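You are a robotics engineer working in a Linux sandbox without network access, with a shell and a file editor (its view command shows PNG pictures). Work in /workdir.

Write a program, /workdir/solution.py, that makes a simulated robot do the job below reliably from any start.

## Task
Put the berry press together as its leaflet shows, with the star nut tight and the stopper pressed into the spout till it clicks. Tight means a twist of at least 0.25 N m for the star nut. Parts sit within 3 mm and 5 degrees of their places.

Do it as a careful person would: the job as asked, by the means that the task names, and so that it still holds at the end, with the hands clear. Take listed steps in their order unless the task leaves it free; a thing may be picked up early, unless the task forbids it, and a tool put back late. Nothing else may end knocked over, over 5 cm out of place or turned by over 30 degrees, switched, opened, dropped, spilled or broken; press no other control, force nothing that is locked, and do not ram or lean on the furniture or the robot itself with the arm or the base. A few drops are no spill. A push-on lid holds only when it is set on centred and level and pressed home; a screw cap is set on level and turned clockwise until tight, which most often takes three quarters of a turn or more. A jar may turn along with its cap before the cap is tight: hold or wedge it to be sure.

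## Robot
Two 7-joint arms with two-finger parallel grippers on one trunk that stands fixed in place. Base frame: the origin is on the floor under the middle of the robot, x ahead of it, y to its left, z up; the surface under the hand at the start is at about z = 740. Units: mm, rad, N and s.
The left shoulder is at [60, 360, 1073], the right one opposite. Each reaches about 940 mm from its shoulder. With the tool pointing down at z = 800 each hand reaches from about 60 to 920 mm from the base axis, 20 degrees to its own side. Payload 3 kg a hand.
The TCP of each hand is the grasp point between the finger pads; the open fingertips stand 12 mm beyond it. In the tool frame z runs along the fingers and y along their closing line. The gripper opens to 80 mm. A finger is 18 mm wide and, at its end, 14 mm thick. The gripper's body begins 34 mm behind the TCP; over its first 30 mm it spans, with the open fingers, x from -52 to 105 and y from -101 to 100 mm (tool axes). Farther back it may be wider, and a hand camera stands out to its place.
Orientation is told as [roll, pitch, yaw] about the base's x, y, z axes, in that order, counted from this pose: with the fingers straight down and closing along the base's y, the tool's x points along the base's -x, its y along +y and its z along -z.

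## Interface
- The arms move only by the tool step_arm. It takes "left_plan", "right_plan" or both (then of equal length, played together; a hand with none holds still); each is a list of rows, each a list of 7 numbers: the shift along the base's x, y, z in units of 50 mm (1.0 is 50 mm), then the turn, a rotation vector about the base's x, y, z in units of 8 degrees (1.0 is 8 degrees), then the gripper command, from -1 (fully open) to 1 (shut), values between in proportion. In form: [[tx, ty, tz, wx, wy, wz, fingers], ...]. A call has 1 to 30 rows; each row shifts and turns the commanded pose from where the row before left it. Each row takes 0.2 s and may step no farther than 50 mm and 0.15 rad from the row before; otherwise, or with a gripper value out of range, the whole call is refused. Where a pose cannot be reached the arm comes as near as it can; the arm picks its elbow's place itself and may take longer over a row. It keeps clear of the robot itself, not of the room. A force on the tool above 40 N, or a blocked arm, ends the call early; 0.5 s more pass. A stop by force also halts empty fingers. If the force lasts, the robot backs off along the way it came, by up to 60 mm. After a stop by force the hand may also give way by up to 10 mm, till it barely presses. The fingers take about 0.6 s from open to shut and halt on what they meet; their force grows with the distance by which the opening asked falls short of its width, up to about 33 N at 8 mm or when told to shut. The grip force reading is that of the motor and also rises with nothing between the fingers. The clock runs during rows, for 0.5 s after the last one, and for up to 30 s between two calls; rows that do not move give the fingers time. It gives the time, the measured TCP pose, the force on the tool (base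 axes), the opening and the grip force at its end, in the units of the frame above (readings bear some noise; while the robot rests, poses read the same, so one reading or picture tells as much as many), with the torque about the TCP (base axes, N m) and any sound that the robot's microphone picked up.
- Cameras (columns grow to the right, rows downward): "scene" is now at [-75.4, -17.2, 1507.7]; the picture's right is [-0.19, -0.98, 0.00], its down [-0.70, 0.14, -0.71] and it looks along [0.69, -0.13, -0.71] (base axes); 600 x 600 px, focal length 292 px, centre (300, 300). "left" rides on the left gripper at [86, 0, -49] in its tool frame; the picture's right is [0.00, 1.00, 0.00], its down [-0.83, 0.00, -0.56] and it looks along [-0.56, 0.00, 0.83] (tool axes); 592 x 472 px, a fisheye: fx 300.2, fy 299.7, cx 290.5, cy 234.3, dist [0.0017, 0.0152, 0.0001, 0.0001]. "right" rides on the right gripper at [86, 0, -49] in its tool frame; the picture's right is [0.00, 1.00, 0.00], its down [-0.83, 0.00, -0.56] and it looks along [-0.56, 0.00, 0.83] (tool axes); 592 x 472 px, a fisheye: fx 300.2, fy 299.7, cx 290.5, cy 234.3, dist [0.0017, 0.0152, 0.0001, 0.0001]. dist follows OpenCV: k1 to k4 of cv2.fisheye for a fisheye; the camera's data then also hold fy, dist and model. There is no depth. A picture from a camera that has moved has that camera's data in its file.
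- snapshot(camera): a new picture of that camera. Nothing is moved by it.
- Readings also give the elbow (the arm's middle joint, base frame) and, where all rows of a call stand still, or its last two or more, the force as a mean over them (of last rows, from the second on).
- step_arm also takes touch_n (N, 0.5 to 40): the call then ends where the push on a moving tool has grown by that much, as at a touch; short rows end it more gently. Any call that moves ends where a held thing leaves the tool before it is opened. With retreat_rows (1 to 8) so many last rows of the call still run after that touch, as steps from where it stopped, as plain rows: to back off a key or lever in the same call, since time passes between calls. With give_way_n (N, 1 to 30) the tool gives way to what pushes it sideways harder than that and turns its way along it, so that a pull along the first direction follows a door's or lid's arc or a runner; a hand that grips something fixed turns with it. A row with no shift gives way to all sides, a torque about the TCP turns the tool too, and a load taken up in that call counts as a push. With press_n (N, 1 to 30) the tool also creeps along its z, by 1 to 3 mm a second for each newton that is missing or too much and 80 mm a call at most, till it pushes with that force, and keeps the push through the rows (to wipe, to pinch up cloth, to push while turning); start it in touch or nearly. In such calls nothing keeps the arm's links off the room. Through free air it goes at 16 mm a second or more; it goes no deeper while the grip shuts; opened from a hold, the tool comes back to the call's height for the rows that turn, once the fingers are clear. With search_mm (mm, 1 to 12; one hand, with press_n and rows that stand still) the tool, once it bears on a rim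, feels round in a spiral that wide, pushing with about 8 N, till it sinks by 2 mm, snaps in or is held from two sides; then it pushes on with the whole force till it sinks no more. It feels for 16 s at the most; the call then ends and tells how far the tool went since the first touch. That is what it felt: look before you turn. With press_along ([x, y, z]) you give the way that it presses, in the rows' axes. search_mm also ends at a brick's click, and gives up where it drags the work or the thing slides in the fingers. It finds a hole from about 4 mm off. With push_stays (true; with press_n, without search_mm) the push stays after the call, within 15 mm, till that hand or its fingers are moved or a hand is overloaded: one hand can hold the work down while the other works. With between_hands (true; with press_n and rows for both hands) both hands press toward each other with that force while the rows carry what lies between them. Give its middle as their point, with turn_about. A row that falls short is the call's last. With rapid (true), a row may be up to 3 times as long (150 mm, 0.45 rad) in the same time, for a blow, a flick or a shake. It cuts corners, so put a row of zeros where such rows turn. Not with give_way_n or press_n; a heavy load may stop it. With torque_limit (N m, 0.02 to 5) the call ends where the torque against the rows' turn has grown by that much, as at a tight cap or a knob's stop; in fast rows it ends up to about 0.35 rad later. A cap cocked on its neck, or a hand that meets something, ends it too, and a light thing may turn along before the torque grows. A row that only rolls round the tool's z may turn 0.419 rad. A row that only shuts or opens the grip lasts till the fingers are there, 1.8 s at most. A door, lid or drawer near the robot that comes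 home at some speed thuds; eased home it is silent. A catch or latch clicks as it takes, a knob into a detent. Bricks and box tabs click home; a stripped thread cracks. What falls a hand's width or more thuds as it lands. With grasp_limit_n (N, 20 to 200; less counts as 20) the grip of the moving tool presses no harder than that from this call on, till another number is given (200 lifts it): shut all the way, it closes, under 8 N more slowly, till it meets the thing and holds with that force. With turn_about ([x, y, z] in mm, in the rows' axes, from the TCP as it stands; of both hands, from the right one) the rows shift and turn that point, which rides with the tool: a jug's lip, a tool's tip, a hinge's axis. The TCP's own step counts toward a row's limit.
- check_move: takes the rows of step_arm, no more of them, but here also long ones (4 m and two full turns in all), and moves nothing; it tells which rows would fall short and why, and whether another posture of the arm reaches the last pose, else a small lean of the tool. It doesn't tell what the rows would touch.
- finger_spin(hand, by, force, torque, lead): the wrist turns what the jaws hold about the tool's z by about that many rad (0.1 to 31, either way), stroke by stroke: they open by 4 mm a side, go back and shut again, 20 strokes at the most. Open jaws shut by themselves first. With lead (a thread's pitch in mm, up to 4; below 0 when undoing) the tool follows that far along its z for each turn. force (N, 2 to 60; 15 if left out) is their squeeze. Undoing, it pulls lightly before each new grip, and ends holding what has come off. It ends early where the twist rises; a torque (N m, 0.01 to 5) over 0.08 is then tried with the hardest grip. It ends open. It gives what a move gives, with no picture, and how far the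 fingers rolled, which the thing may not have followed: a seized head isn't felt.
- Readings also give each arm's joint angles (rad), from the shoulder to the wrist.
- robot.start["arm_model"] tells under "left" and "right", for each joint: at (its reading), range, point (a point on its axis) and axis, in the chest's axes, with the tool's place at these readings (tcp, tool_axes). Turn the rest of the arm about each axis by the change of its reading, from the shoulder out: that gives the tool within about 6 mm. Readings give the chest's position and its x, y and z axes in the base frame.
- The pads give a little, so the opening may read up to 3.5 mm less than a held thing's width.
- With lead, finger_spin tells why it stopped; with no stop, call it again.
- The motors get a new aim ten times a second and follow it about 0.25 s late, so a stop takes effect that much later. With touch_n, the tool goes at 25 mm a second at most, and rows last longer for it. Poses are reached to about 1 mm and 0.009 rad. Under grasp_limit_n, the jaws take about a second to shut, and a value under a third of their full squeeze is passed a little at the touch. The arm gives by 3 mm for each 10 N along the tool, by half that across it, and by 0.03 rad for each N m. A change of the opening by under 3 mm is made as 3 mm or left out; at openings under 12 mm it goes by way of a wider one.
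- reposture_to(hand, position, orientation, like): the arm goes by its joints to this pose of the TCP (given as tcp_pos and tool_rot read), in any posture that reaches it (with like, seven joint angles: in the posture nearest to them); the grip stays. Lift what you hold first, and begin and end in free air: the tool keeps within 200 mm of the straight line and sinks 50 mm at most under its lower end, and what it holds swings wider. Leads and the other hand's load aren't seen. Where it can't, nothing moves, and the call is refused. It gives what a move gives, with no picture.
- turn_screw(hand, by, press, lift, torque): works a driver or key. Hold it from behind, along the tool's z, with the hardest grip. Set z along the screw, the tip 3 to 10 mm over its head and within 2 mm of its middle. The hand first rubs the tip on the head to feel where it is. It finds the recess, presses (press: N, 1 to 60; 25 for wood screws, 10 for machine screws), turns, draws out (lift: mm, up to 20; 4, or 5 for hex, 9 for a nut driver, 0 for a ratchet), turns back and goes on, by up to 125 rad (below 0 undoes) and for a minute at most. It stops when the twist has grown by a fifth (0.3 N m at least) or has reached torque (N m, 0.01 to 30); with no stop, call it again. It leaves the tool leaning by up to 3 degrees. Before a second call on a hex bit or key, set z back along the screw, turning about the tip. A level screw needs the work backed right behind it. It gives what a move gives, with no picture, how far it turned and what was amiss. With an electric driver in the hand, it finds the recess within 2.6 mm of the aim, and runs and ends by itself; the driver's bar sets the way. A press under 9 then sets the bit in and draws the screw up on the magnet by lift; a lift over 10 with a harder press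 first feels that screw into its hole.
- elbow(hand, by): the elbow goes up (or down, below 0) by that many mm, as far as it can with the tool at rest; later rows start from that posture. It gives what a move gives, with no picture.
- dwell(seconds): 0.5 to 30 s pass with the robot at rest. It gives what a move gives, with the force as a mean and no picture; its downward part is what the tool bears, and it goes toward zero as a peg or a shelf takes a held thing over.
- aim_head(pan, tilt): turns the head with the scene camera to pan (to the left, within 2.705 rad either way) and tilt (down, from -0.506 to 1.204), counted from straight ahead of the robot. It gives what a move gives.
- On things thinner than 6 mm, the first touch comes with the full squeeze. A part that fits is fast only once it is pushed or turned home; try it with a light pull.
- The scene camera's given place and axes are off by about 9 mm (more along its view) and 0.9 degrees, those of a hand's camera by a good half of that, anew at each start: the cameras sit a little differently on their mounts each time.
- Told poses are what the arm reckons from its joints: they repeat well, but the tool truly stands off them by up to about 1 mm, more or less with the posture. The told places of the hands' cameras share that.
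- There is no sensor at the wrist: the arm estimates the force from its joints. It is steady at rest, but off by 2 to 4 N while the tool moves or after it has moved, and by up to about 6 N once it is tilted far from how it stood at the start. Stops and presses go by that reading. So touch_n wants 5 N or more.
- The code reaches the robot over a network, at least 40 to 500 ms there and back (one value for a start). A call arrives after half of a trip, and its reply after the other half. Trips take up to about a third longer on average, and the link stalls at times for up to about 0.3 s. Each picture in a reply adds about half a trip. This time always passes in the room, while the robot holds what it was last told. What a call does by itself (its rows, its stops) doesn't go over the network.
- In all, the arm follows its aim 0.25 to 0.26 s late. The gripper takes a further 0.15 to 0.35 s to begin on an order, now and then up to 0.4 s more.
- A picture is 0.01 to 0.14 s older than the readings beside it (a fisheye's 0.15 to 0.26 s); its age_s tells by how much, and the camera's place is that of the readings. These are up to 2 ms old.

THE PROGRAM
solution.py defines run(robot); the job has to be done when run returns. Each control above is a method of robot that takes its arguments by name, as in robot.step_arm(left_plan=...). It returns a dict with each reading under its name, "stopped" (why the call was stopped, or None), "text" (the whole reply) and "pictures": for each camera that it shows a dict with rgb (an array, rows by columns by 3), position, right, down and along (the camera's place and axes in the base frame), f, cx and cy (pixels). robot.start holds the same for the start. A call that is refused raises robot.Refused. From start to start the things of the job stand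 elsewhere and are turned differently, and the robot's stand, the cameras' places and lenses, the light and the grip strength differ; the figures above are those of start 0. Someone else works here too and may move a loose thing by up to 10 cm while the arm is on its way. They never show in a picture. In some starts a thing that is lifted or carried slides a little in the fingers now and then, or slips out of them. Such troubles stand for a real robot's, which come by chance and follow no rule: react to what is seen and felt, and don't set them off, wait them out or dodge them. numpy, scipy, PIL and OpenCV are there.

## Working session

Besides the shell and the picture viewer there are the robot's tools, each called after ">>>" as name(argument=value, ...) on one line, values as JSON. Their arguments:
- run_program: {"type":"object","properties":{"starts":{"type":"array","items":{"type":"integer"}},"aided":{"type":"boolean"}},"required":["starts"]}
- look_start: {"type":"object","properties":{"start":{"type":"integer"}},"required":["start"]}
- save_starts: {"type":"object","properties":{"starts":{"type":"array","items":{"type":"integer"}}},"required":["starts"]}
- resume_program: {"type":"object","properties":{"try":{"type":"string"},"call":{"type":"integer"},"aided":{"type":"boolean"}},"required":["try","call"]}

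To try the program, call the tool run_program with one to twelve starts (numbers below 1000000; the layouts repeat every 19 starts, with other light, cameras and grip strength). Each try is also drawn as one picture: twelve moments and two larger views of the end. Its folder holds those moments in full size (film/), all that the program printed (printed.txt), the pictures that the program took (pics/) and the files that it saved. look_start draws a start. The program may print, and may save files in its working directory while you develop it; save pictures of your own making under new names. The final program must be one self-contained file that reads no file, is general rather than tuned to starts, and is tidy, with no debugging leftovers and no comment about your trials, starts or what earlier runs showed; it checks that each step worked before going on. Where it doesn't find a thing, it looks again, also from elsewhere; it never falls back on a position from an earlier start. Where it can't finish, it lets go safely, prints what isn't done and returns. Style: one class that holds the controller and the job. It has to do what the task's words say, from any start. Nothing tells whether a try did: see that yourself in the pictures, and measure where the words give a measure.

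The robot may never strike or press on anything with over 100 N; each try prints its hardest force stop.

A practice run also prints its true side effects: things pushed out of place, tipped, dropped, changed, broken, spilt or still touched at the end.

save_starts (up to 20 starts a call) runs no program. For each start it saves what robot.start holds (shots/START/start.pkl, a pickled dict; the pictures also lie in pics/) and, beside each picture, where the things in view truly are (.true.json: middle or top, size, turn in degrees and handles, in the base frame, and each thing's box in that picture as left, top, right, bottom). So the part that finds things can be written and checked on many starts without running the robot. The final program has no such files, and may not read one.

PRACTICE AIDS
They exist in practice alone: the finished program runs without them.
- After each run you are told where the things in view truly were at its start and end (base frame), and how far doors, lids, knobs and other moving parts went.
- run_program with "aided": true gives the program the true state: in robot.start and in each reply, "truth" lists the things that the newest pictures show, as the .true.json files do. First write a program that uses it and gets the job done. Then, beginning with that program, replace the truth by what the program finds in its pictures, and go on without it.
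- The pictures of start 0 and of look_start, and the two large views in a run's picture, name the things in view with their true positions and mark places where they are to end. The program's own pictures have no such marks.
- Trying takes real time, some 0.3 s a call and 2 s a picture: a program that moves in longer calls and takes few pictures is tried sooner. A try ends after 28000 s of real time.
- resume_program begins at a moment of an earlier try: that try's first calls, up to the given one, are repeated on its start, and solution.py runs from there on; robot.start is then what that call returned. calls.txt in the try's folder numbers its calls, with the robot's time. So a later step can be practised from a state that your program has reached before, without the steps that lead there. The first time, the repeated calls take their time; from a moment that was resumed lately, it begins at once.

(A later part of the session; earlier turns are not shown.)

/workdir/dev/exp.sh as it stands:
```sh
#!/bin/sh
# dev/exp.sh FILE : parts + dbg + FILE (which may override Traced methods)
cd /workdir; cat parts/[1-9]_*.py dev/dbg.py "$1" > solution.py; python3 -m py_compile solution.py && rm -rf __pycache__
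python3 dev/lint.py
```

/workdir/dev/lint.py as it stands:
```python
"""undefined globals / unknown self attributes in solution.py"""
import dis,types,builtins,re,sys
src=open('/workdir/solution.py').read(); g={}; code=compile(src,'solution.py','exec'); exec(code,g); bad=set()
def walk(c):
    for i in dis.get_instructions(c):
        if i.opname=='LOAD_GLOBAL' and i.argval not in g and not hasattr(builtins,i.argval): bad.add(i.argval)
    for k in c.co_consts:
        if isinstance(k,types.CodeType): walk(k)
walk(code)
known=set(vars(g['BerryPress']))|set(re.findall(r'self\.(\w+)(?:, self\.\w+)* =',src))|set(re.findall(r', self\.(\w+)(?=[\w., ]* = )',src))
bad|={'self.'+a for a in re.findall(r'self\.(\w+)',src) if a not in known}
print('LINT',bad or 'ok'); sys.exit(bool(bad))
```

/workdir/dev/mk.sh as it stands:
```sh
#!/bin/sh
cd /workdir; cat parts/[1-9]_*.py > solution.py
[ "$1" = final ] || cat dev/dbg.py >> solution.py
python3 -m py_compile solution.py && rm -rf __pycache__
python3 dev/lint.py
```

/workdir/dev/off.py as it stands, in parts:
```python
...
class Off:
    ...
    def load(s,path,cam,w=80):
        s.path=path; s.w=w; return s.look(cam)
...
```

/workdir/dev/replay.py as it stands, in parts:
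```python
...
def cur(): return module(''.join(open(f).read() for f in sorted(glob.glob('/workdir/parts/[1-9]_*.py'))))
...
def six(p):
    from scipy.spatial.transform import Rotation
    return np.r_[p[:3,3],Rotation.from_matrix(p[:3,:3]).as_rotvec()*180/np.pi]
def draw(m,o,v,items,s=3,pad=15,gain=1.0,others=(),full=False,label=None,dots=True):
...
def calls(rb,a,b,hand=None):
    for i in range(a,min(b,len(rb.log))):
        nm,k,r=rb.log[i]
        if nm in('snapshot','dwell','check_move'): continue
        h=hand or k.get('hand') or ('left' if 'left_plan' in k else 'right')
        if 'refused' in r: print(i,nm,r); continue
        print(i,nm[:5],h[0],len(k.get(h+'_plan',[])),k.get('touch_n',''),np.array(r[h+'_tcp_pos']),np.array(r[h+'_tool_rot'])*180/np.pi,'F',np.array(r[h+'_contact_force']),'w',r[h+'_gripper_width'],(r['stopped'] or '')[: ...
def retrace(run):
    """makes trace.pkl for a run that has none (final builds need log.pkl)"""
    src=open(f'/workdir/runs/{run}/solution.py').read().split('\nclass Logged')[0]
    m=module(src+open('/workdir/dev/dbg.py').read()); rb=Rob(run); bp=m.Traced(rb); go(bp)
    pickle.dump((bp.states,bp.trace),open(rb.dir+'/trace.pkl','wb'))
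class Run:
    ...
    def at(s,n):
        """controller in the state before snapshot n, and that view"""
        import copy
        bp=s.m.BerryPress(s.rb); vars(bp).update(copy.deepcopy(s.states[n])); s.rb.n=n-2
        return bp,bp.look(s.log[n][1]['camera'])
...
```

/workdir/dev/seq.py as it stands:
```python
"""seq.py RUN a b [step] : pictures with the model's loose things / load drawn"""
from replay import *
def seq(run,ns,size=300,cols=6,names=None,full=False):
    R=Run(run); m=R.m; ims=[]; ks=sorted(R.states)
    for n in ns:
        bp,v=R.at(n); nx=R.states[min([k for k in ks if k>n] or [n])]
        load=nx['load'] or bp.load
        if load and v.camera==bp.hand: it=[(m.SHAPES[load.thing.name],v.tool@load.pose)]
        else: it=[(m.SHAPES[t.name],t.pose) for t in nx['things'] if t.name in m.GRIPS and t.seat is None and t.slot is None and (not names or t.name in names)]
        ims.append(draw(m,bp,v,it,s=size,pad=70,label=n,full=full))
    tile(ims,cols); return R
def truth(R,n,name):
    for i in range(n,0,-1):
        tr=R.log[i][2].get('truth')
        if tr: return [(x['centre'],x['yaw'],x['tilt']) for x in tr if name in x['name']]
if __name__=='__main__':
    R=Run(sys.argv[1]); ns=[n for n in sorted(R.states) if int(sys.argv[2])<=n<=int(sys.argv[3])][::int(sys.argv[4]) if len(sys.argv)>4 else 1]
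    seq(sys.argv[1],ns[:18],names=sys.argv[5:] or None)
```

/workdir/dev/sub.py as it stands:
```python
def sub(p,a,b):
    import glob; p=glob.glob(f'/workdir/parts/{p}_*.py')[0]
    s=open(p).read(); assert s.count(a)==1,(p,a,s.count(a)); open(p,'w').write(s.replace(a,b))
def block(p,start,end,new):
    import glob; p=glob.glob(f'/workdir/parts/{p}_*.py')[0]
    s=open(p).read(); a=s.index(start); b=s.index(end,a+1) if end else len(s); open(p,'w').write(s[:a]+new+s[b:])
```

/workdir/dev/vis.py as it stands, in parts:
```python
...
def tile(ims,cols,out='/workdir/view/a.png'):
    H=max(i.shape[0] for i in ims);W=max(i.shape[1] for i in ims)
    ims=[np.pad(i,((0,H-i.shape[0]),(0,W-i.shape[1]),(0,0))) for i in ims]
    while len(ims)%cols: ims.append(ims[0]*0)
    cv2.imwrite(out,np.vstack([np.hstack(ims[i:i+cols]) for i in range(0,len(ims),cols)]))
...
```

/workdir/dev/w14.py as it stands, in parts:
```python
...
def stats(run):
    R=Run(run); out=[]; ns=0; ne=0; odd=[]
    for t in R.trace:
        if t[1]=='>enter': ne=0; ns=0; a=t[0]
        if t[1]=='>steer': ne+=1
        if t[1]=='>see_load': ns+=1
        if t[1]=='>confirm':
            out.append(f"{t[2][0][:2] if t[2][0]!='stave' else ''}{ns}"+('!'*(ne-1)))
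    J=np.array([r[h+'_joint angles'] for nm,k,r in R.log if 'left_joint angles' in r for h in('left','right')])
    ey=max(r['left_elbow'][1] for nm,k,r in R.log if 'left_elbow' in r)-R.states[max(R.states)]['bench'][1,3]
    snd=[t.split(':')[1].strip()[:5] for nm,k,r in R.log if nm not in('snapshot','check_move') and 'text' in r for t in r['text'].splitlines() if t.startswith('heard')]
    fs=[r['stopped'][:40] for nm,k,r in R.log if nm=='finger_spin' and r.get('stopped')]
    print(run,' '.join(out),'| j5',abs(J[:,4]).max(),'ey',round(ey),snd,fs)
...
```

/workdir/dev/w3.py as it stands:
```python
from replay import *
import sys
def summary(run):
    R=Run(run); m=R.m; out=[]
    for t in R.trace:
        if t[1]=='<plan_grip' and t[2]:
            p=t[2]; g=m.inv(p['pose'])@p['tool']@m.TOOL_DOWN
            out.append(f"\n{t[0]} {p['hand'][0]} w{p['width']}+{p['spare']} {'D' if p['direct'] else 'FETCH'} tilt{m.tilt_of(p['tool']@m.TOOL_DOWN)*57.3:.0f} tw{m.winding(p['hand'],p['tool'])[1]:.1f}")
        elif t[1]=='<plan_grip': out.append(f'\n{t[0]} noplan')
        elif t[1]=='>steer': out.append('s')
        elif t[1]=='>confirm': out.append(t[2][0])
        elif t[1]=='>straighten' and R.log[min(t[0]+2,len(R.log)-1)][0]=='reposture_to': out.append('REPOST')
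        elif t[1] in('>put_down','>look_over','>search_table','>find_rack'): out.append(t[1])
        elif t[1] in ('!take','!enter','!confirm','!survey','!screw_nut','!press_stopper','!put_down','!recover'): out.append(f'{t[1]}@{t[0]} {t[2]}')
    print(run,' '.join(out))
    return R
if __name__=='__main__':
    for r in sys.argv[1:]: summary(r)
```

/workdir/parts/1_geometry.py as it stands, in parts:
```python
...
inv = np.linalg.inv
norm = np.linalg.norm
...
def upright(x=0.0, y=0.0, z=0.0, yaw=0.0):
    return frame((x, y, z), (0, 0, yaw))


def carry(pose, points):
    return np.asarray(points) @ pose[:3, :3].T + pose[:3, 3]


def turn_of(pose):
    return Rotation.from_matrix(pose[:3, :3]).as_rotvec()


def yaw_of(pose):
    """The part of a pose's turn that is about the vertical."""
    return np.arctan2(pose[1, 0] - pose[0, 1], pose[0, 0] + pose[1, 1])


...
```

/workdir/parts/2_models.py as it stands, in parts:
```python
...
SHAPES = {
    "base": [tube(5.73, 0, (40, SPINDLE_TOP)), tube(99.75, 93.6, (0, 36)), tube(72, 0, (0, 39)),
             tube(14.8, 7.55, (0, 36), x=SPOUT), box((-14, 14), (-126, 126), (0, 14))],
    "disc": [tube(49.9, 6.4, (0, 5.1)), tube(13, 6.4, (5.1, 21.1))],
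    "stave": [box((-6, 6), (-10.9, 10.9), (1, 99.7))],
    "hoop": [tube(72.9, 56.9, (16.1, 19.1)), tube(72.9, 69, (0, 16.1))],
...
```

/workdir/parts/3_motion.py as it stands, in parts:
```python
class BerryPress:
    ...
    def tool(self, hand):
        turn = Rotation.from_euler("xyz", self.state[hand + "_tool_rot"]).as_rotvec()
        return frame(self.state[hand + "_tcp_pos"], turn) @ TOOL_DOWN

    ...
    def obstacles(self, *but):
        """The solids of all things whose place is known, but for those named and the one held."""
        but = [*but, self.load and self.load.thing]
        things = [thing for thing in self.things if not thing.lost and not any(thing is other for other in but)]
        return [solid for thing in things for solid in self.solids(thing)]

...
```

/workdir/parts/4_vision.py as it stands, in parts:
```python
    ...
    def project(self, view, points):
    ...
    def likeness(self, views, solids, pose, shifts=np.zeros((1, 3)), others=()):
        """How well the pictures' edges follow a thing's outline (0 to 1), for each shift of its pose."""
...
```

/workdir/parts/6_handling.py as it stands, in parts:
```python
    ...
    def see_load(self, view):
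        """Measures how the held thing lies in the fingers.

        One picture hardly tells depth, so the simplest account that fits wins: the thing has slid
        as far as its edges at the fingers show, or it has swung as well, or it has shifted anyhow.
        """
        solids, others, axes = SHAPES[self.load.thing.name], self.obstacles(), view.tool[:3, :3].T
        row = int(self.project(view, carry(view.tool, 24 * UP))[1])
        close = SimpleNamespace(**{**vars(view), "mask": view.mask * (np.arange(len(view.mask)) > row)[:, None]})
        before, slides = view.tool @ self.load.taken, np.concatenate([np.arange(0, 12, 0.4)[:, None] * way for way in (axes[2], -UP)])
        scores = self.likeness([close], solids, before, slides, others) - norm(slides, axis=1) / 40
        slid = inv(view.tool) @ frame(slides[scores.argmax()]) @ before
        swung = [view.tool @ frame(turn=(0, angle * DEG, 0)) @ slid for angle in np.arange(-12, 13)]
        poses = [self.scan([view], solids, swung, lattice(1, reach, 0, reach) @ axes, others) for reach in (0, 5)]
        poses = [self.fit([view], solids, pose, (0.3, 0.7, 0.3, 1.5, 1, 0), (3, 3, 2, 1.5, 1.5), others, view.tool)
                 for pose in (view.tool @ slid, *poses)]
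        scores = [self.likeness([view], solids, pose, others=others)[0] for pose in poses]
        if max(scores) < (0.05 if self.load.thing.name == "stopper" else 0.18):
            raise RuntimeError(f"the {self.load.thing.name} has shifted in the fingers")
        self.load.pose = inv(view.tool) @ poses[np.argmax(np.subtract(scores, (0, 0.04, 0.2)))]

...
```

```bash
cd /workdir/dev; sh mk.sh final; cp ../solution.py ../bak/final_v2b.py; sh mk.sh; python3 - <<'E'
from replay import *
import glob
for d in sorted(glob.glob('/workdir/runs/034_*')):
    log=pickle.load(open(d+'/log.pkl','rb')); out=[]
    for i,(nm,k,r) in enumerate(log):
        if 'refused' in r: out.append((i,'REFUSED',r['refused'][:50])); continue
        if nm=='finger_spin' and r['stopped']:
            h=k['hand']; out.append((i,'spin',r['stopped'][:30],r[h+'_tcp_pos'][2]))
        if nm=='step_arm' and r['stopped'] and 'touch_n' not in k: out.append((i,r['stopped'][:90]))
    hs=[(i,t[7:40]) for i,(nm,k,r) in enumerate(log) for t in r.get('text','').splitlines() if t.startswith('heard')]
    print(d[-7:],out,hs[-3:])
E
ls ../runs/034_start39 ../runs/034_start39/film; python3 -c "
import cv2; print(cv2.imread('/workdir/runs/034_start39/film.png').shape)"
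```

```text
LINT ok
LINT ok
start39 [(493, 'spin', 'the twist at the wrist rose to', 929.0)] [(65, 'thud'), (529, 'snap')]
start40 [(531, 'spin', 'the twist at the wrist rose to', 926.7)] [(68, 'thud'), (565, 'snap')]
start41 [(295, 'stopped in row 4 (left hand): the held thing left the tool; the commanded pose is now the '), (542, 'spin', 'the twist at the wrist rose to', 922.8)] [(575, 'snap')]
start42 [(490, 'spin', 'the twist at the wrist rose to', 924.3)] [(65, 'thud'), (527, 'snap')]
start44 [(496, 'spin', 'the twist at the wrist rose to', 923.6)] [(76, 'thud'), (533, 'snap')]
start45 [(423, 'stopped in row 5 (right hand): the held thing left the tool; the commanded pose is now the'), (509, 'stopped in row 11 (right hand): the held thing left the tool; the commanded pose is now th'), (541, 'stopped in row 6 (right hand): the held thing left the tool; the commanded pose is now the'), (658, 'spin', 'the twist at the wrist rose to', 923.6), (673, 'stopped in row 6 (left hand): the held thing left the tool; the commanded pose is now the ')] [(509, 'thud'), (673, 'thud'), (811, 'snap')]
start46 [(184, 'stopped in row 19 (left hand): the held thing left the tool; the commanded pose is now the'), (576, 'spin', 'the twist at the wrist rose to', 924.7)] [(74, 'thud'), (611, 'snap')]
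start47 [(535, 'spin', 'the twist at the wrist rose to', 924.1)] [(65, 'thud'), (582, 'snap')]
start48 [(546, 'spin', 'the twist at the wrist rose to', 925.3), (580, 'stopped in row 1 (left hand): the force on the tool passed its limit at 53 N (the readings')] [(77, 'thud'), (580, 'snap')]
start49 [(521, 'spin', 'the twist at the wrist rose to', 926.1)] [(558, 'snap')]
../runs/034_start39:
calls.txt
film
film.png
log.pkl
pics
printed.txt
solution.py
trace.pkl

../runs/034_start39/film:
00_0s.png
01_35s.png
02_65s.png
03_119s.png
04_167s.png
05_212s.png
06_297s.png
07_366s.png
08_511s.png
09_717s.png
10_866s.png
11_1008s.png
(1000, 1280, 3)
```

View /workdir/runs/034_start45/film.png

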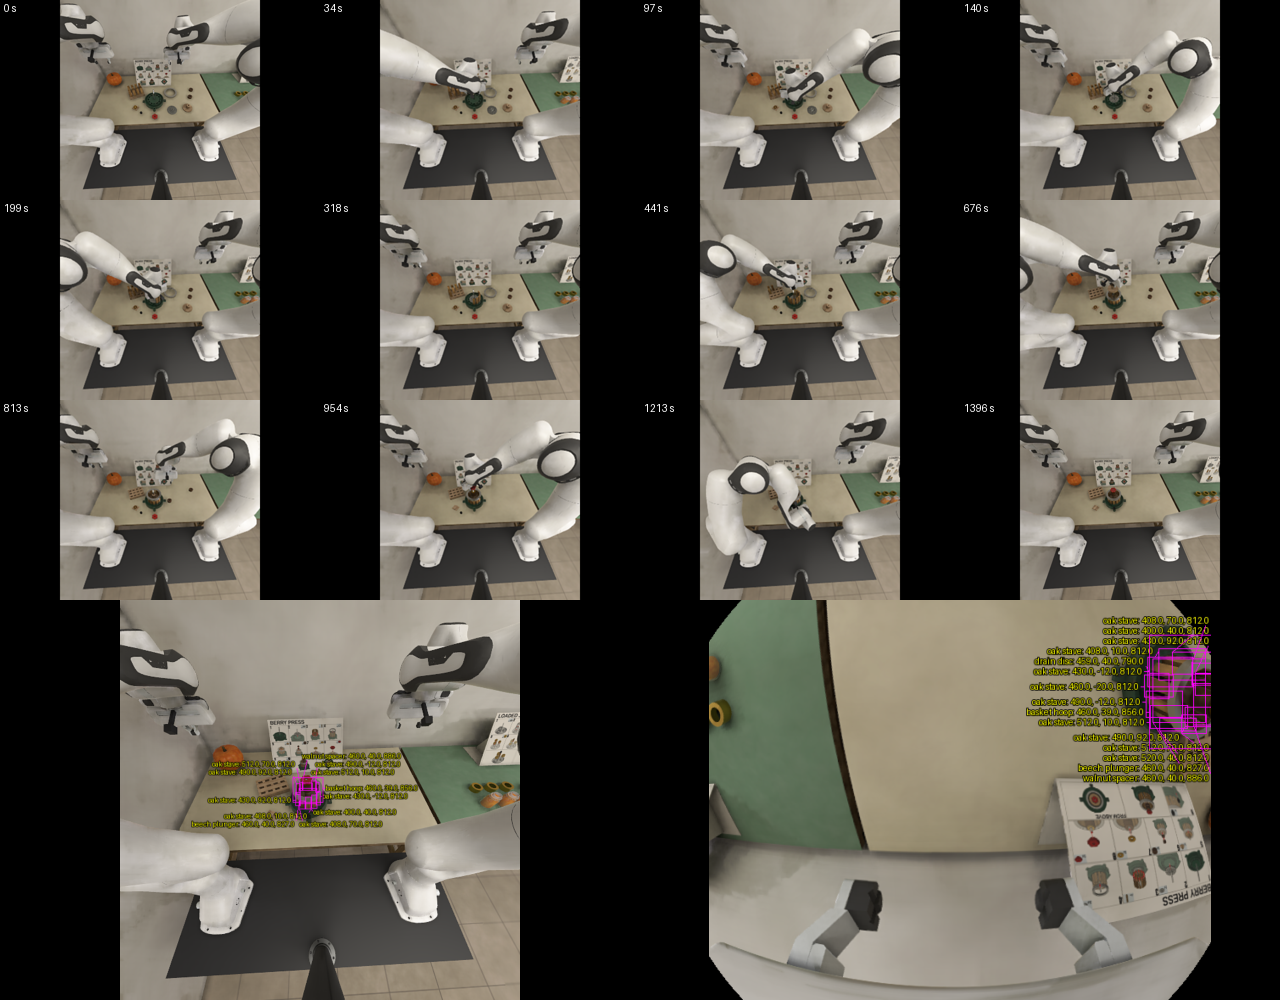

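```bash
cd /workdir/dev && python3 - <<'E'
from replay import *
import glob
for d in sorted(glob.glob('/workdir/runs/034_*')):
    log=pickle.load(open(d+'/log.pkl','rb'))
    n=[i for i,(nm,k,r) in enumerate(log) if 'heard: snap' in r.get('text','')][-1]
    h='left' if 'left_plan' in log[n][1] else 'right'
    a=max(i for i in range(n) if 'touch_n' in log[i][1])
    print(d[-7:],h[0],' '.join('%.1f/%.0f'%(log[i][2][h+'_tcp_pos'][2],log[i][2][h+'_contact_force'][2]) for i in range(a,n+1)))
R=Run('034_start48'); calls(R.rb,560,585); print(R.log[580][2]['text'][:700])
R=Run('034_start45'); calls(R.rb,738,765)
E
```

```text
start39 l 807.0/2 806.9/4 806.9/6 806.8/9 806.8/12 806.7/14 805.9/14
start40 l 806.7/-1 806.6/1 806.5/4 806.5/6 806.4/11 805.4/10
start41 l 807.0/0 806.9/3 806.8/6 806.7/10 805.8/11
start42 l 806.9/1 806.8/3 806.8/6 806.7/8 806.6/10 806.5/13 805.7/13
start44 r 807.1/1 807.1/4 807.0/6 807.0/9 806.9/10 806.9/14 806.8/15 806.8/19 806.7/20 806.7/20 805.8/23
start45 l 807.1/0 807.0/2 806.9/6 806.8/9 805.6/9
start46 l 806.4/2 806.4/5 806.3/7 806.2/10 806.1/12 805.0/13
start47 l 806.5/1 806.5/2 806.4/5 806.4/8 806.3/9 806.3/12 806.2/14 806.1/16 805.3/20
start48 l 806.9/2 806.8/4 806.7/10 806.6/13 806.5/17 806.0/1
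start49 l 806.5/1 806.5/3 806.4/5 806.4/7 806.3/9 806.3/11 806.1/13 805.4/13
560 step_ l 30  [320.5 145.9 922. ] [  0.11 -20.23 -44.  ] F [-1.  -1.   1.6] w 19.9  
561 step_ l 14  [343.5 136.  811. ] [  0.   -20.28  44.81] F [-0.3 -0.6  0.4] w 20.4  
564 step_ l 2  [345.4 138.  806.4] [  0.   -20.28  44.69] F [-0.1  0.   1.2] w 20.9  
567 step_ l 10 13 [344.8 138.1 792.8] [  0.11 -20.17  44.69] F [-4.5  0.6  3.7] w 20.9  
568 step_ l 1  [344.8 138.1 792.8] [  0.   -20.28  44.69] F [0.2 0.1 1.3] w 37.8  
569 step_ l 4  [338.  131.  821.1] [  0.   -20.28  44.69] F [-1.5  0.6  1.1] w 37.8  
570 step_ l 1  [338.1 130.9 821.1] [  0.   -20.28  44.69] F [-1.5  0.5  1.2] w 0.0  
572 step_ l 7  [ 337.8  130.7 1040.5] [  0.   -20.23  44.69] F [-1.6 -0.5  0. ] w 0.0  
573 repos l 0  [ 539.3  559.2 1130.4] [0.11 0.   0.11] F [-0.1  0.8  2.5] w 0.0  
574 step_ l 18  [350.9 139.7 818.1] [  0.11 -20.    29.79] F [-3.4 -1.7  0.9] w 0.0  
575 step_ l 16 5 [350.8 139.9 806.9] [  0.11 -19.88  29.68] F [-2.5  1.   1.7] w 0.0 stopped in row 13 (left hand): 
576 step_ l 1  [350.9 139.8 806.8] [  0.11 -19.88  29.79] F [-2.6  1.4  4.3] w 0.0  
577 step_ l 1  [351.  139.5 806.7] [  0.11 -19.88  29.79] F [-2.5  1.9  9.7] w 0.0  
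578 step_ l 1  [351.2 139.6 806.6] [  0.   -19.77  29.79] F [-2.8  1.2 13. ] w 0.0  
579 step_ l 1  [351.3 139.6 806.5] [  0.   -19.77  29.79] F [-3.   1.6 16.8] w 0.0  
580 step_ l 1  [350.6 140.  806. ] [  0.23 -19.71  29.68] F [-1.8  0.4  1. ] w 0.0 stopped in row 1 (left hand):  ['heard: snap']
581 step_ l 5  [350.7 140.9 820.6] [ -0.06 -20.    30.19] F [-1.4  0.4 -0.7] w 0.0  
582 step_ l 2  [350.8 140.5 851.2] [ -0.11 -19.88  30.19] F [ 0.  -0.8  2.7] w 0.0  
583 step_ l 6  [ 350.8  140.9 1039.6] [ -0.11 -20.    30.19] F [-0.1 -0.9  0.1] w 0.0  
584 repos l 0  [ 539.6  558.9 1130. ] [-0.17  0.    0.11] F [-1.3 -0.7  1.7] w 0.0  
time_s: 1057.8
left_tcp_pos: [350.6, 140.0, 806.0]
left_tool_rot: [0.004, -0.344, 0.518]
left_contact_force: [-1.8, 0.4, 1.0]
left_torque: [-0.3, -0.25, 0.02]
left_gripper_width: 0.0
left_grasp_force: 0.1
left_joint angles: [-1.23, -0.356, 2.021, 2.857, -0.344, 0.051, 1.689]
left_elbow: [82.1, 199.9, 1357.0]
right_tcp_pos: [541.3, -281.1, 1129.7]
right_tool_rot: [-0.002, 0.002, 0.005]
right_contact_force: [0.7, -1.0, -0.2]
right_torque: [0.23, 0.04, 0.22]
right_gripper_width: 62.9
right_grasp_force: 0.1
right_joint angles: [0.154, -0.218, 0.01, 2.161, 0.0, 1.201, 0.157]
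right_elbow: [71.9, -356.9, 1399.1]
left joints allow a turn about the tool's z of: [5.934, -1.571]
chest position: [-0.0, 
738 step_ l 1  [350.9  43.2 802.7] [  0.   -20.11  30.02] F [-0.8  1.6 -0.8] w 0.0  
739 step_ l 1  [351.2  43.7 801.4] [  0.   -20.11  30.02] F [-0.7  0.4 -0.6] w 0.0  
740 step_ l 1  [351.4  43.8 800.6] [  0.   -20.11  30.02] F [-0.2  0.3 -1.4] w 0.0  
741 step_ l 1  [351.1  43.9 799.4] [  0.   -20.11  30.02] F [-2.4 -0.9 -1.1] w 0.0  
742 step_ l 1  [351.3  43.8 798.5] [  0.   -20.11  30.02] F [-3.   0.1 -0.4] w 0.0  
743 step_ l 1  [351.2  43.9 797.3] [  0.   -20.11  30.02] F [-2.7  0.2 -1.2] w 0.0  
744 step_ l 1  [351.1  44.2 796.4] [  0.   -20.11  30.02] F [-2.7  0.1 -1.4] w 0.0  
745 step_ l 6  [350.8  43.  820.6] [  0.   -20.11  30.02] F [-1.9 -0.8 -1.9] w 0.0  
746 step_ l 7  [ 350.9   43.5 1040.3] [ -0.23 -20.    29.91] F [-1.6 -0.5 -2.7] w 0.0  
747 repos l 0  [ 540.   461.2 1129.4] [ 0.   -0.11  0.29] F [-1.8 -0.4 -0.5] w 0.0  
748 step_ l 18  [351.   42.4 818.1] [  0.11 -19.88  29.39] F [-1.8  0.9  0.3] w 0.0  
749 step_ l 16 5 [350.5  42.3 802.6] [  0.11 -19.88  29.39] F [ 0.2 -0.1  0.1] w 0.0  
750 step_ l 2  [351.3  42.5 831.9] [  0.11 -19.82  29.39] F [-1.4  0.3 -2.6] w 0.0  
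752 step_ l 7  [ 350.7   42.7 1040.4] [  0.17 -19.88  29.62] F [-1.4 -0.8 -1.1] w 79.9  
753 repos l 0  [ 539.8  461.5 1130.5] [-0.11 -0.11  0.11] F [-1.1  1.6 -0.3] w 79.9  
754 step_ l 16  [294.3  39.2 958.7] [ 0.17 25.04 -0.11] F [ 2.1  1.6 -1. ] w 79.9  
758 step_ l 6  [404.6 150.2 959.2] [ 0.11 25.1  -0.17] F [-0.4  0.1  0.5] w 79.9  
762 step_ l 6  [513.7  39.2 958.5] [ 0.   24.92  0.23] F [ 0.9  3.1 -1.6] w 79.9  
```

```bash
cd /workdir/dev && python3 w3.py 034_start45 | tail -9 | cut -c1-250; python3 - <<'E'
from seq import *
R=Run('034_start45'); calls(R.rb,700,731)
R8=Run('034_start48'); print(R8.log[580][2]['stopped']); print([R8.log[i][2]['left_joint angles'] for i in (575,578,579,580,581)])
ns=[n for n in sorted(R.states) if 698<n<775]; print(ns)
seq('034_start45',ns[:10],size=330,cols=5,names=['stopper'])
E
```

```text
499 r w46+18 D tilt0 tw0.0 !enter@509 the spacer slipped out of the fingers >look_over 
531 r w46+18 D tilt0 tw-0.8 !enter@541 the spacer slipped out of the fingers >look_over REPOST 
565 r w46+18 D tilt0 tw-0.7 s spacer 
592 r w46+18 D tilt0 tw-0.1 s spacer 
615 l w36+18 D tilt0 tw-0.2 s washer 
638 r w52+18 D tilt0 tw0.0 s nut 
663 l w22+18 D tilt20 tw-1.9 !enter@673 the stopper slipped out of the fingers !press_stopper@673 the stopper slipped out of the fingers >look_over 
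695 l w22+18 D tilt21 tw-2.0 s REPOST !press_stopper@749 the stopper is not in the spout >look_over REPOST 
773 l w22+18 D tilt21 tw1.9 s REPOST
700 step_ l 10 8 [339.9 170.4 757. ] [   2.58  -18.79 -137.8 ] F [ 0.7  1.6 -0.2] w 39.4  
701 step_ l 1  [340.1 170.4 757.1] [   2.58  -18.79 -137.8 ] F [0.7 1.5 0. ] w 19.7  
705 step_ l 18  [341.4  37.9 807.7] [  -0.52   70.42 -150.69] F [-1.1 -1.1 -2.4] w 20.4  
708 step_ l 2  [342.1  36.8 802.8] [  -0.63   70.3  -150.8 ] F [-2.5 -1.5 -1. ] w 20.7  
711 step_ l 9  [341.   36.6 802.9] [  -0.29   79.13 -150.4 ] F [-2.6 -2.  -2.7] w 20.7  
714 step_ l 9  [340.9  38.  803. ] [  -0.23   70.36 -150.  ] F [-2.3 -0.8 -2.2] w 20.7  
717 step_ l 2  [341.9  36.8 803. ] [  -0.23   70.36 -150.11] F [-3.1 -0.6 -0.7] w 20.7  
720 step_ l 11  [340.4  36.7 803. ] [  -0.8    81.88 -150.92] F [-1.  -1.1 -3. ] w 20.7  
721 step_ l 10 13 [340.   36.7 790.8] [  -0.52   82.1  -150.57] F [-1.4 -1.2  5.6] w 20.7  
722 step_ l 1  [339.8  36.7 790.7] [  -0.92   81.88 -150.97] F [-0.9 -2.  -0.6] w 37.7  
723 step_ l 4  [314.5  21.7 793.2] [  -1.03   81.88 -150.97] F [ 0.5 -0.7 -0.5] w 37.7  
724 step_ l 1  [314.5  21.8 793.2] [  -0.92   81.88 -150.97] F [ 0.5 -0.8 -0.5] w 0.0  
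726 step_ l 30  [342.5  38.3 843.4] [ -0.29   3.5  -11.29] F [-0.8  2.7 -0.8] w 0.0  
727 step_ l 11  [351.3  43.7 818.8] [  0.   -20.11  30.02] F [-1.4  1.3 -1.8] w 0.0  
728 step_ l 16 5 [351.6  43.9 812.5] [  0.   -20.11  30.02] F [-1.4 -0.2 -1.2] w 0.0 stopped in row 9 (left hand):  
729 step_ l 1  [351.7  43.9 812.1] [  0.   -20.11  30.02] F [-1.1  1.2  1. ] w 0.0  
730 step_ l 1  [351.4  44.3 811.8] [ -0.11 -20.11  30.08] F [0.5 0.9 3. ] w 0.0  
stopped in row 1 (left hand): the force on the tool passed its limit at 53 N (the readings are from after the stop); the commanded pose is now the measured one
[[-1.218, -0.356, 2.009, 2.859, -0.346, 0.051, 1.693], [-1.227, -0.356, 2.016, 2.857, -0.344, 0.049, 1.691], [-1.23, -0.356, 2.018, 2.857, -0.344, 0.049, 1.691], [-1.23, -0.356, 2.021, 2.857, -0.344, 0.051, 1.689], [-1.08, -0.319, 1.862, 2.873, -0.358, 0.096, 1.691]]
[703, 707, 710, 713, 716, 719, 756, 760, 764, 768, 772]
```

View /workdir/view/a.png

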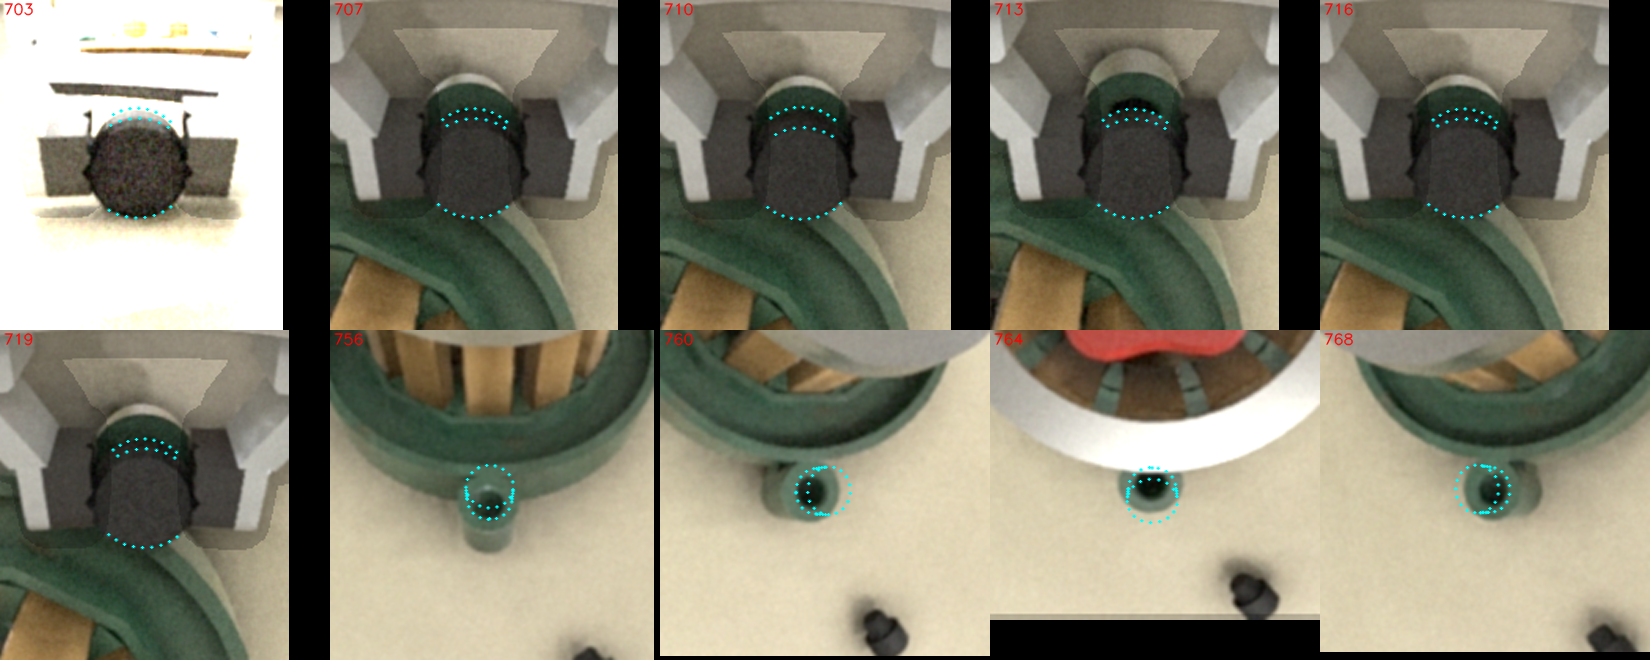

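```bash
cd /workdir/dev && python3 - <<'E'
from replay import *
import glob
m=cur()
for d in sorted(glob.glob('/workdir/runs/03[124]_*')):
    st,tr=pickle.load(open(d+'/trace.pkl','rb')); out=[]
    for i,t in enumerate(tr):
        if t[1]=='>see_load':
            l=tr[i+1:i+4]
            if all(x[1]=='like' and x[2]==['stopper'] for x in l):
                s=[x[3] for x in l]; k=int(np.argmax(np.subtract(s,(0,.04,.2))))
                ang=np.degrees(np.linalg.norm(m.turn_of(l[k][4]@np.linalg.inv(l[0][4]))))
                out.append('%.2f'%s[0]+(' [%d:%.2f %.0fdeg]'%(k,s[k],ang) if k else ''))
    if out: print(d[-11:],' '.join(out))
E
```

```text
031_start19 0.07 0.09
031_start24 0.09 0.09
031_start30 0.06 0.10 0.04 0.14 0.11 [1:0.17 1deg] 0.17
031_start31 0.13 0.20 0.17 0.19 0.20 0.18 0.21 0.17 0.19 0.17 0.18 0.14 0.17 0.18 0.16
031_start32 0.02 0.03 0.01 0.02 0.01
031_start33 0.07 0.06 0.08
031_start34 0.11 0.11 0.09 0.09 0.06
031_start35 0.01 0.02 0.03 0.02 -0.00 0.00 0.02 0.01 0.01
031_start36 0.16 0.18 0.18 0.17 0.17 0.19 0.17 0.19 0.18 0.17 0.20 0.18 0.17 0.15 0.16 0.18 0.18 0.16 0.17 0.17 0.17 0.16 0.17 0.19 0.32 0.31
031_start37 0.05 0.04
/032_start1 0.36 0.07 0.13 0.11 0.08 0.11
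032_start17 0.04 0.04
/032_start3 0.16 0.15 0.17
/032_start7 0.06 0.10
/032_start9 0.07 0.06
034_start39 0.22 0.19
034_start40 0.13 0.11
034_start41 0.16 0.13
034_start42 0.05 0.06 0.06
034_start44 0.07 0.05
034_start45 0.14 0.12 0.08 0.11 0.15 0.04 0.03 0.02 0.15 0.02
034_start46 0.04 0.05
034_start47 0.06 0.09 0.03 0.05 0.07
034_start48 0.17 0.13
034_start49 0.07 0.07
```

```bash
cd /workdir/dev && cat > w19.py <<'E'
from replay import *
import glob
from multiprocessing import Pool
def one(d):
    R=Run(d); m=R.m; out=[]
    for i,t in enumerate(R.trace):
        if t[1]=='>see_load' and R.trace[i+1][1]=='like' and R.trace[i+1][2]==['stopper'] and R.trace[i+4][1]=='<see_load':
            bp,view=R.at(t[0]); used=R.trace[i+4][3]; L=bp.load
            solids,others,axes=m.SHAPES['stopper'],bp.obstacles(),view.tool[:3,:3].T
            row=int(bp.project(view,m.carry(view.tool,24*m.UP))[1])
            close=types.SimpleNamespace(**{**vars(view),"mask":view.mask*(np.arange(len(view.mask))>row)[:,None]})
            before,slides=view.tool@L.taken,np.concatenate([np.arange(0,12,0.4)[:,None]*way for way in (axes[2],-m.UP)])
            sc=bp.likeness([close],solids,before,slides,others)-np.linalg.norm(slides,axis=1)/40
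            s=slides[sc.argmax()]; u=view.tool@used; h=m.yaw_of(view.tool@m.TOOL_DOWN)
            dd=(m.upright(yaw=-h)[:3,:3]@(u-before)[:3,3])
            out.append('s%.1f(%.2f) u%.1f,%.1f,%.0f°'%(np.linalg.norm(s),sc.max(),dd[0],dd[1],np.degrees(np.linalg.norm(m.turn_of(u@np.linalg.inv(before))))))
    return d[:12]+' '+' | '.join(out[:6])
if __name__=='__main__':
    runs=[d.split('/')[-1] for p in sys.argv[1:] for d in sorted(glob.glob('/workdir/runs/'+p+'*'))]
    for s in Pool(2).map(one,runs): print(s)
E
OMP_NUM_THREADS=1 python3 w19.py 034 031 032_start1 032_start3 032_start7 032_start9
```

```text
034_start39 
034_start40 
034_start41 
034_start42 
034_start44 
034_start45 
034_start46 
034_start47 
034_start48 
034_start49 
031_start19 
031_start24 
031_start30 
031_start31 
031_start32 
031_start33 
031_start34 
031_start35 
031_start36 
031_start37 
032_start1 
032_start11 
032_start14 
032_start17 
032_start3 
032_start7 
032_start9 
```

```bash
cd /workdir/dev && sed -i "s/ and R.trace\[i+4\]\[1\]=='<see_load':/:/; s/used=R.trace\[i+4\]\[3\]; L=bp.load/e=next(x for x in R.trace[i:] if x[1] in('<see_load','!see_load')); L=bp.load; used=e[3] if e[1][0]=='<' else L.taken/" w19.py && python3 - <<'E'
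from replay import *
R=Run('034_start45')
print([(t[0],t[1],t[2],round(t[3],2)) if t[1]=='like' else t[:2] for t in R.trace if 707<=t[0]<=710])
E
OMP_NUM_THREADS=1 python3 w19.py 034 031 032_start1 032_start3 032_start7 032_start9
```

```text
[(707, '>see_load'), (707, 'like', ['stopper'], 0.14), (707, 'like', ['stopper'], 0.13), (707, 'like', ['stopper'], 0.13), (707, 'like', ['stopper'], 0.13), (707, 'like', ['stopper'], 0.13), (707, 'like', ['stopper'], 0.13), (707, 'like', ['stopper'], 0.14), (707, 'like', ['stopper'], 0.16), (707, 'like', ['stopper'], 0.18), (707, 'like', ['stopper'], 0.19), (707, 'like', ['stopper'], 0.19), (707, 'like', ['stopper'], 0.17), (707, 'like', ['stopper'], 0.16), (707, 'like', ['stopper'], 0.15), (707, 'like', ['stopper'], 0.14), (707, 'like', ['stopper'], 0.14), (707, 'like', ['stopper'], 0.15), (707, 'like', ['stopper'], 0.14), (707, 'like', ['stopper'], 0.12), (707, 'like', ['stopper'], 0.12), (707, 'like', ['stopper'], 0.14), (707, 'like', ['stopper'], 0.16), (707, 'like', ['stopper'], 0.17), (707, 'like', ['stopper'], 0.17), (707, 'like', ['stopper'], 0.17), (707, 'like', ['stopper'], 0.18), (707, 'like', ['stopper'], 0.19), (707, 'like', ['stopper'], 0.31), (707, '<see_load'), (710, '>see_load'), (710, 'like', ['stopper'], 0.12), (710, 'like', ['stopper'], 0.13), (710, 'like', ['stopper'], 0.13), (710, 'like', ['stopper'], 0.13), (710, 'like', ['stopper'], 0.13), (710, 'like', ['stopper'], 0.13), (710, 'like', ['stopper'], 0.12), (710, 'like', ['stopper'], 0.11), (710, 'like', ['stopper'], 0.1), (710, 'like', ['stopper'], 0.1), (710, 'like', ['stopper'], 0.1), (710, 'like', ['stopper'], 0.08), (710, 'like', ['stopper'], 0.08), (710, 'like', ['stopper'], 0.09), (710, 'like', ['stopper'], 0.11), (710, 'like', ['stopper'], 0.12), (710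, 'like', ['stopper'], 0.12), (710, 'like', ['stopper'], 0.11), (710, 'like', ['stopper'], 0.09), (710, 'like', ['stopper'], 0.09), (710, 'like', ['stopper'], 0.13), (710, 'like', ['stopper'], 0.11), (710, 'like', ['stopper'], 0.12), (710, 'like', ['stopper'], 0.12), (710, 'like', ['stopper'], 0.13), (710, 'like', ['stopper'], 0.12), (710, 'like', ['stopper'], 0.17), (710, 'like', ['stopper'], 0.3), (710, '<see_load')]
034_start39 s0.0(0.34) u0.1,0.3,1° | s0.0(0.35) u0.2,0.3,1°
034_start40 s0.0(0.42) u-0.2,-0.0,0° | s0.0(0.40) u-0.0,0.1,0°
034_start41 s0.0(0.33) u0.4,0.2,1° | s0.0(0.33) u0.4,0.2,1°
034_start42 s0.0(0.29) u0.0,-0.1,0° | s0.0(0.27) u-0.0,0.0,0° | s0.0(0.30) u0.0,0.1,0°
034_start44 s0.0(0.23) u0.1,-0.2,0° | s0.0(0.20) u-0.1,-0.2,0°
034_start45 s0.0(0.16) u0.2,-0.2,0° | s0.0(0.08) u3.0,-0.2,9° | s0.0(0.15) u0.1,-0.0,0° | s0.4(0.17) u0.0,-0.4,0° | s0.0(0.10) u4.0,-0.1,12° | s0.8(0.12) u-0.9,-0.3,0°
034_start46 s0.0(0.21) u-0.1,0.1,0° | s0.0(0.26) u-0.1,0.2,0°
034_start47 s0.0(0.21) u0.2,0.3,0° | s0.0(0.21) u0.0,-0.6,0° | s0.0(0.21) u0.4,0.3,1° | s0.0(0.22) u0.2,0.3,1° | s0.0(0.18) u0.1,0.2,0°
034_start48 s0.0(0.35) u-0.2,0.2,1° | s0.0(0.31) u0.1,0.2,1°
034_start49 s0.0(0.30) u0.2,-0.1,1° | s0.0(0.28) u0.3,-0.3,1°
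031_start19 s0.0(0.30) u-0.0,0.3,1° | s0.0(0.32) u0.0,0.1,0°
031_start24 s0.0(0.31) u-0.3,-0.1,1° | s0.0(0.33) u-0.4,-0.2,1°
031_start30 s0.0(0.48) u-0.1,-0.0,1° | s0.0(0.57) u-0.0,-0.0,0° | s0.0(0.55) u-0.1,0.0,0° | s0.0(0.60) u0.0,-0.1,1° | s0.0(0.63) u-0.1,0.0,1° | s0.0(0.64) u-0.0,0.0,0°
031_start31 s0.0(0.37) u0.2,-0.1,1° | s0.0(0.37) u0.3,0.2,1° | s0.0(0.38) u0.3,0.1,1° | s0.0(0.38) u0.3,0.2,1° | s0.0(0.37) u0.2,0.1,1° | s0.0(0.36) u0.2,0.2,1°
031_start32 s0.0(0.19) u0.1,0.0,0° | s0.0(0.18) u0.1,0.2,0° | s0.0(0.20) u0.1,0.2,0° | s0.0(0.20) u0.1,0.2,0° | s0.0(0.19) u0.1,-0.5,0°
031_start33 s0.0(0.32) u0.1,1.2,1° | s0.0(0.31) u0.2,0.1,1° | s0.0(0.29) u0.2,-0.2,1°
031_start34 s0.0(0.29) u0.3,-0.0,1° | s0.0(0.29) u0.3,0.2,1° | s0.0(0.25) u0.2,0.2,1° | s0.0(0.25) u0.2,0.3,1° | s0.0(0.22) u0.2,0.2,1°
031_start35 s0.0(0.18) u0.1,0.1,0° | s0.0(0.19) u0.0,0.3,0° | s0.0(0.20) u0.1,0.3,0° | s0.0(0.22) u0.2,0.4,0° | s0.0(0.19) u0.1,0.2,0° | s0.0(0.21) u0.1,0.2,0°
031_start36 s0.0(0.33) u0.2,0.3,0° | s0.0(0.32) u0.1,0.2,0° | s0.0(0.32) u0.1,0.2,0° | s0.0(0.32) u0.2,0.2,0° | s0.0(0.32) u0.2,0.3,0° | s0.0(0.32) u0.1,0.2,0°
031_start37 s0.0(0.36) u0.0,-0.1,0° | s0.0(0.37) u0.0,0.0,0°
032_start1 s0.0(0.39) u0.1,0.1,0° | s0.8(0.31) u-0.3,-0.1,2° | s0.0(0.27) u-0.0,-0.1,0° | s0.0(0.23) u4.9,-0.4,5° | s0.0(0.29) u0.0,-0.1,0° | s0.0(0.23) u0.1,-0.1,0°
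032_start11 
032_start14 
032_start17 s0.0(0.22) u0.1,-0.1,0° | s0.0(0.19) u0.1,0.1,1°
032_start3 s0.0(0.41) u-0.1,-0.1,0° | s0.0(0.36) u-0.2,-0.0,0° | s0.0(0.38) u-0.2,0.1,0°
032_start7 s0.0(0.21) u0.2,-0.0,0° | s0.0(0.22) u0.2,0.3,1°
032_start9 s0.0(0.31) u-0.2,-0.2,0° | s0.0(0.27) u-0.2,-0.2,0°
```

```bash
cd /workdir/dev && python3 - <<'E'
from sub import *
sub(6,'''        as far as its edges at the fingers show, or it has swung as well, or it has shifted anyhow.
''','''        as far as its edges at the fingers show, or it has swung as well, or it has shifted anyhow.
        The black stopper shows too little between the dark pads for more than the first.
''')
sub(6,'''        swung = [view''','''        if self.load.thing.name == "stopper":
            self.load.pose = slid
            return
        swung = [view''')
sub(6,'''(0.05 if self.load.thing.name == "stopper" else 0.18)''','0.18')
E
sh mk.sh; python3 w3.py 034_start40 | grep -n -B1 -A2 missed | cut -c1-200; python3 - <<'E'
from seq import *
R=Run('034_start40')
n=[t[0] for t in R.trace if t[1]=='!grasp'][0]; calls(R.rb,n-8,n+1)
for t in R.trace:
    if n-10<=t[0]<=n+22 and t[1]=='like' and t[2]==[]: print(t[0],round(t[3],2),six(t[4]))
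ns=[k for k in sorted(R.states) if n-8<k<n+30]; print(ns)
m=R.m; ims=[]
for k in ns[:4]:
    bp,v=R.at(k); ims.append(draw(m,bp,v,[(m.SHAPES['stave'],t.pose) for t in bp.things if t.name=='stave' and t.seat is None],s=400,pad=40,label=k))
tile(ims,4)
E
```

```text
LINT ok
2-50 r w26+18 D tilt0 tw0.2 s disc 
3:73 l w22+4.5 D tilt0 tw0.4 !take@80 the fingers missed the stave >look_over 
4-102 l w22+4.5 D tilt0 tw0.3 s stave 
5-122 l w22+4.5 D tilt0 tw0.3 s stave 
72 step_ r 15  [ 538.2 -330.1 1129.3] [ 0.   -0.11  0.29] F [-1.2  3.   0. ] w 43.5  
74 step_ l 11  [520.3 291.8 888.1] [ 0.11  0.11 11.8 ] F [ 0.5  0.9 -1.4] w 26.5  
77 step_ l 3  [520.3 292.1 872.6] [ 0.11  0.   11.8 ] F [ 0.2  1.1 -0.5] w 26.5  
78 step_ l 10 8 [520.3 291.5 857.2] [ 0.11  0.11 11.8 ] F [ 1.8  1.1 -1.6] w 26.5 stopped in row 9 (left hand):  
79 step_ l 1  [520.3 291.5 857.3] [ 0.11  0.11 11.8 ] F [ 1.8  0.9 -0.9] w 26.5  
80 step_ l 5  [519.9 291.6 888.3] [ 0.    0.   11.29] F [ 2.7 -0.5 -2.1] w 26.5  
76 0.62 [549.79 359.09 740.     0.     0.    11.65]
101 0.57 [549.83 359.25 740.     0.     0.    11.96]
[76, 85, 89, 93, 97, 101, 105]
```

View /workdir/view/a.png

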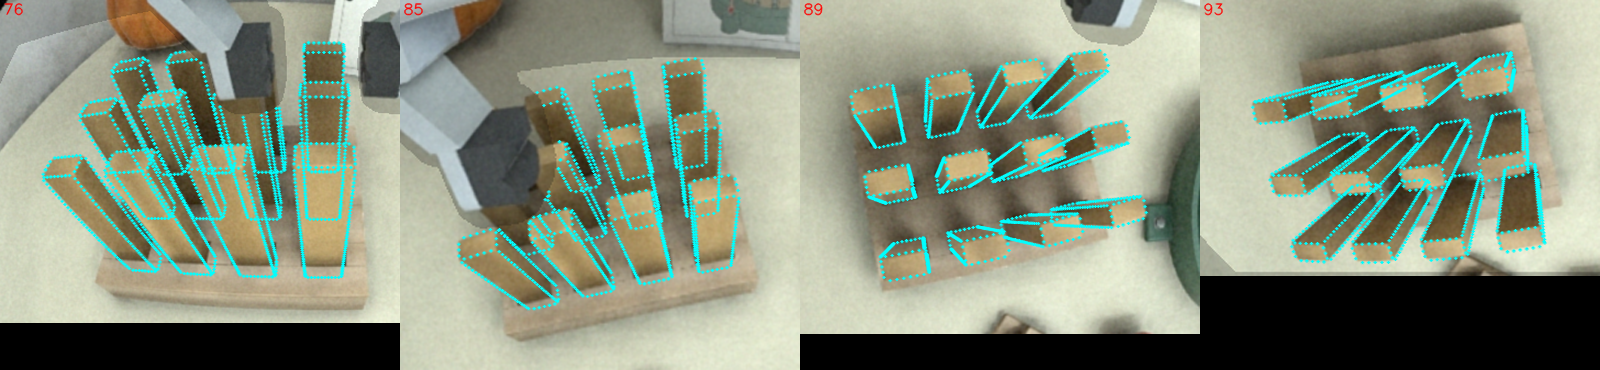

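```bash
cd /workdir/dev && sed -i 's/^SEED, STAVES, ODDS = .*/SEED, STAVES, ODDS = 2, 1, 0.5/' drop.py && timeout 500 python3 smoke.py 034_start42 4; cd /workdir && sh dev/exp.sh dev/drop.py
```

```text
The press is put together.
530 531 []
LINT ok
```

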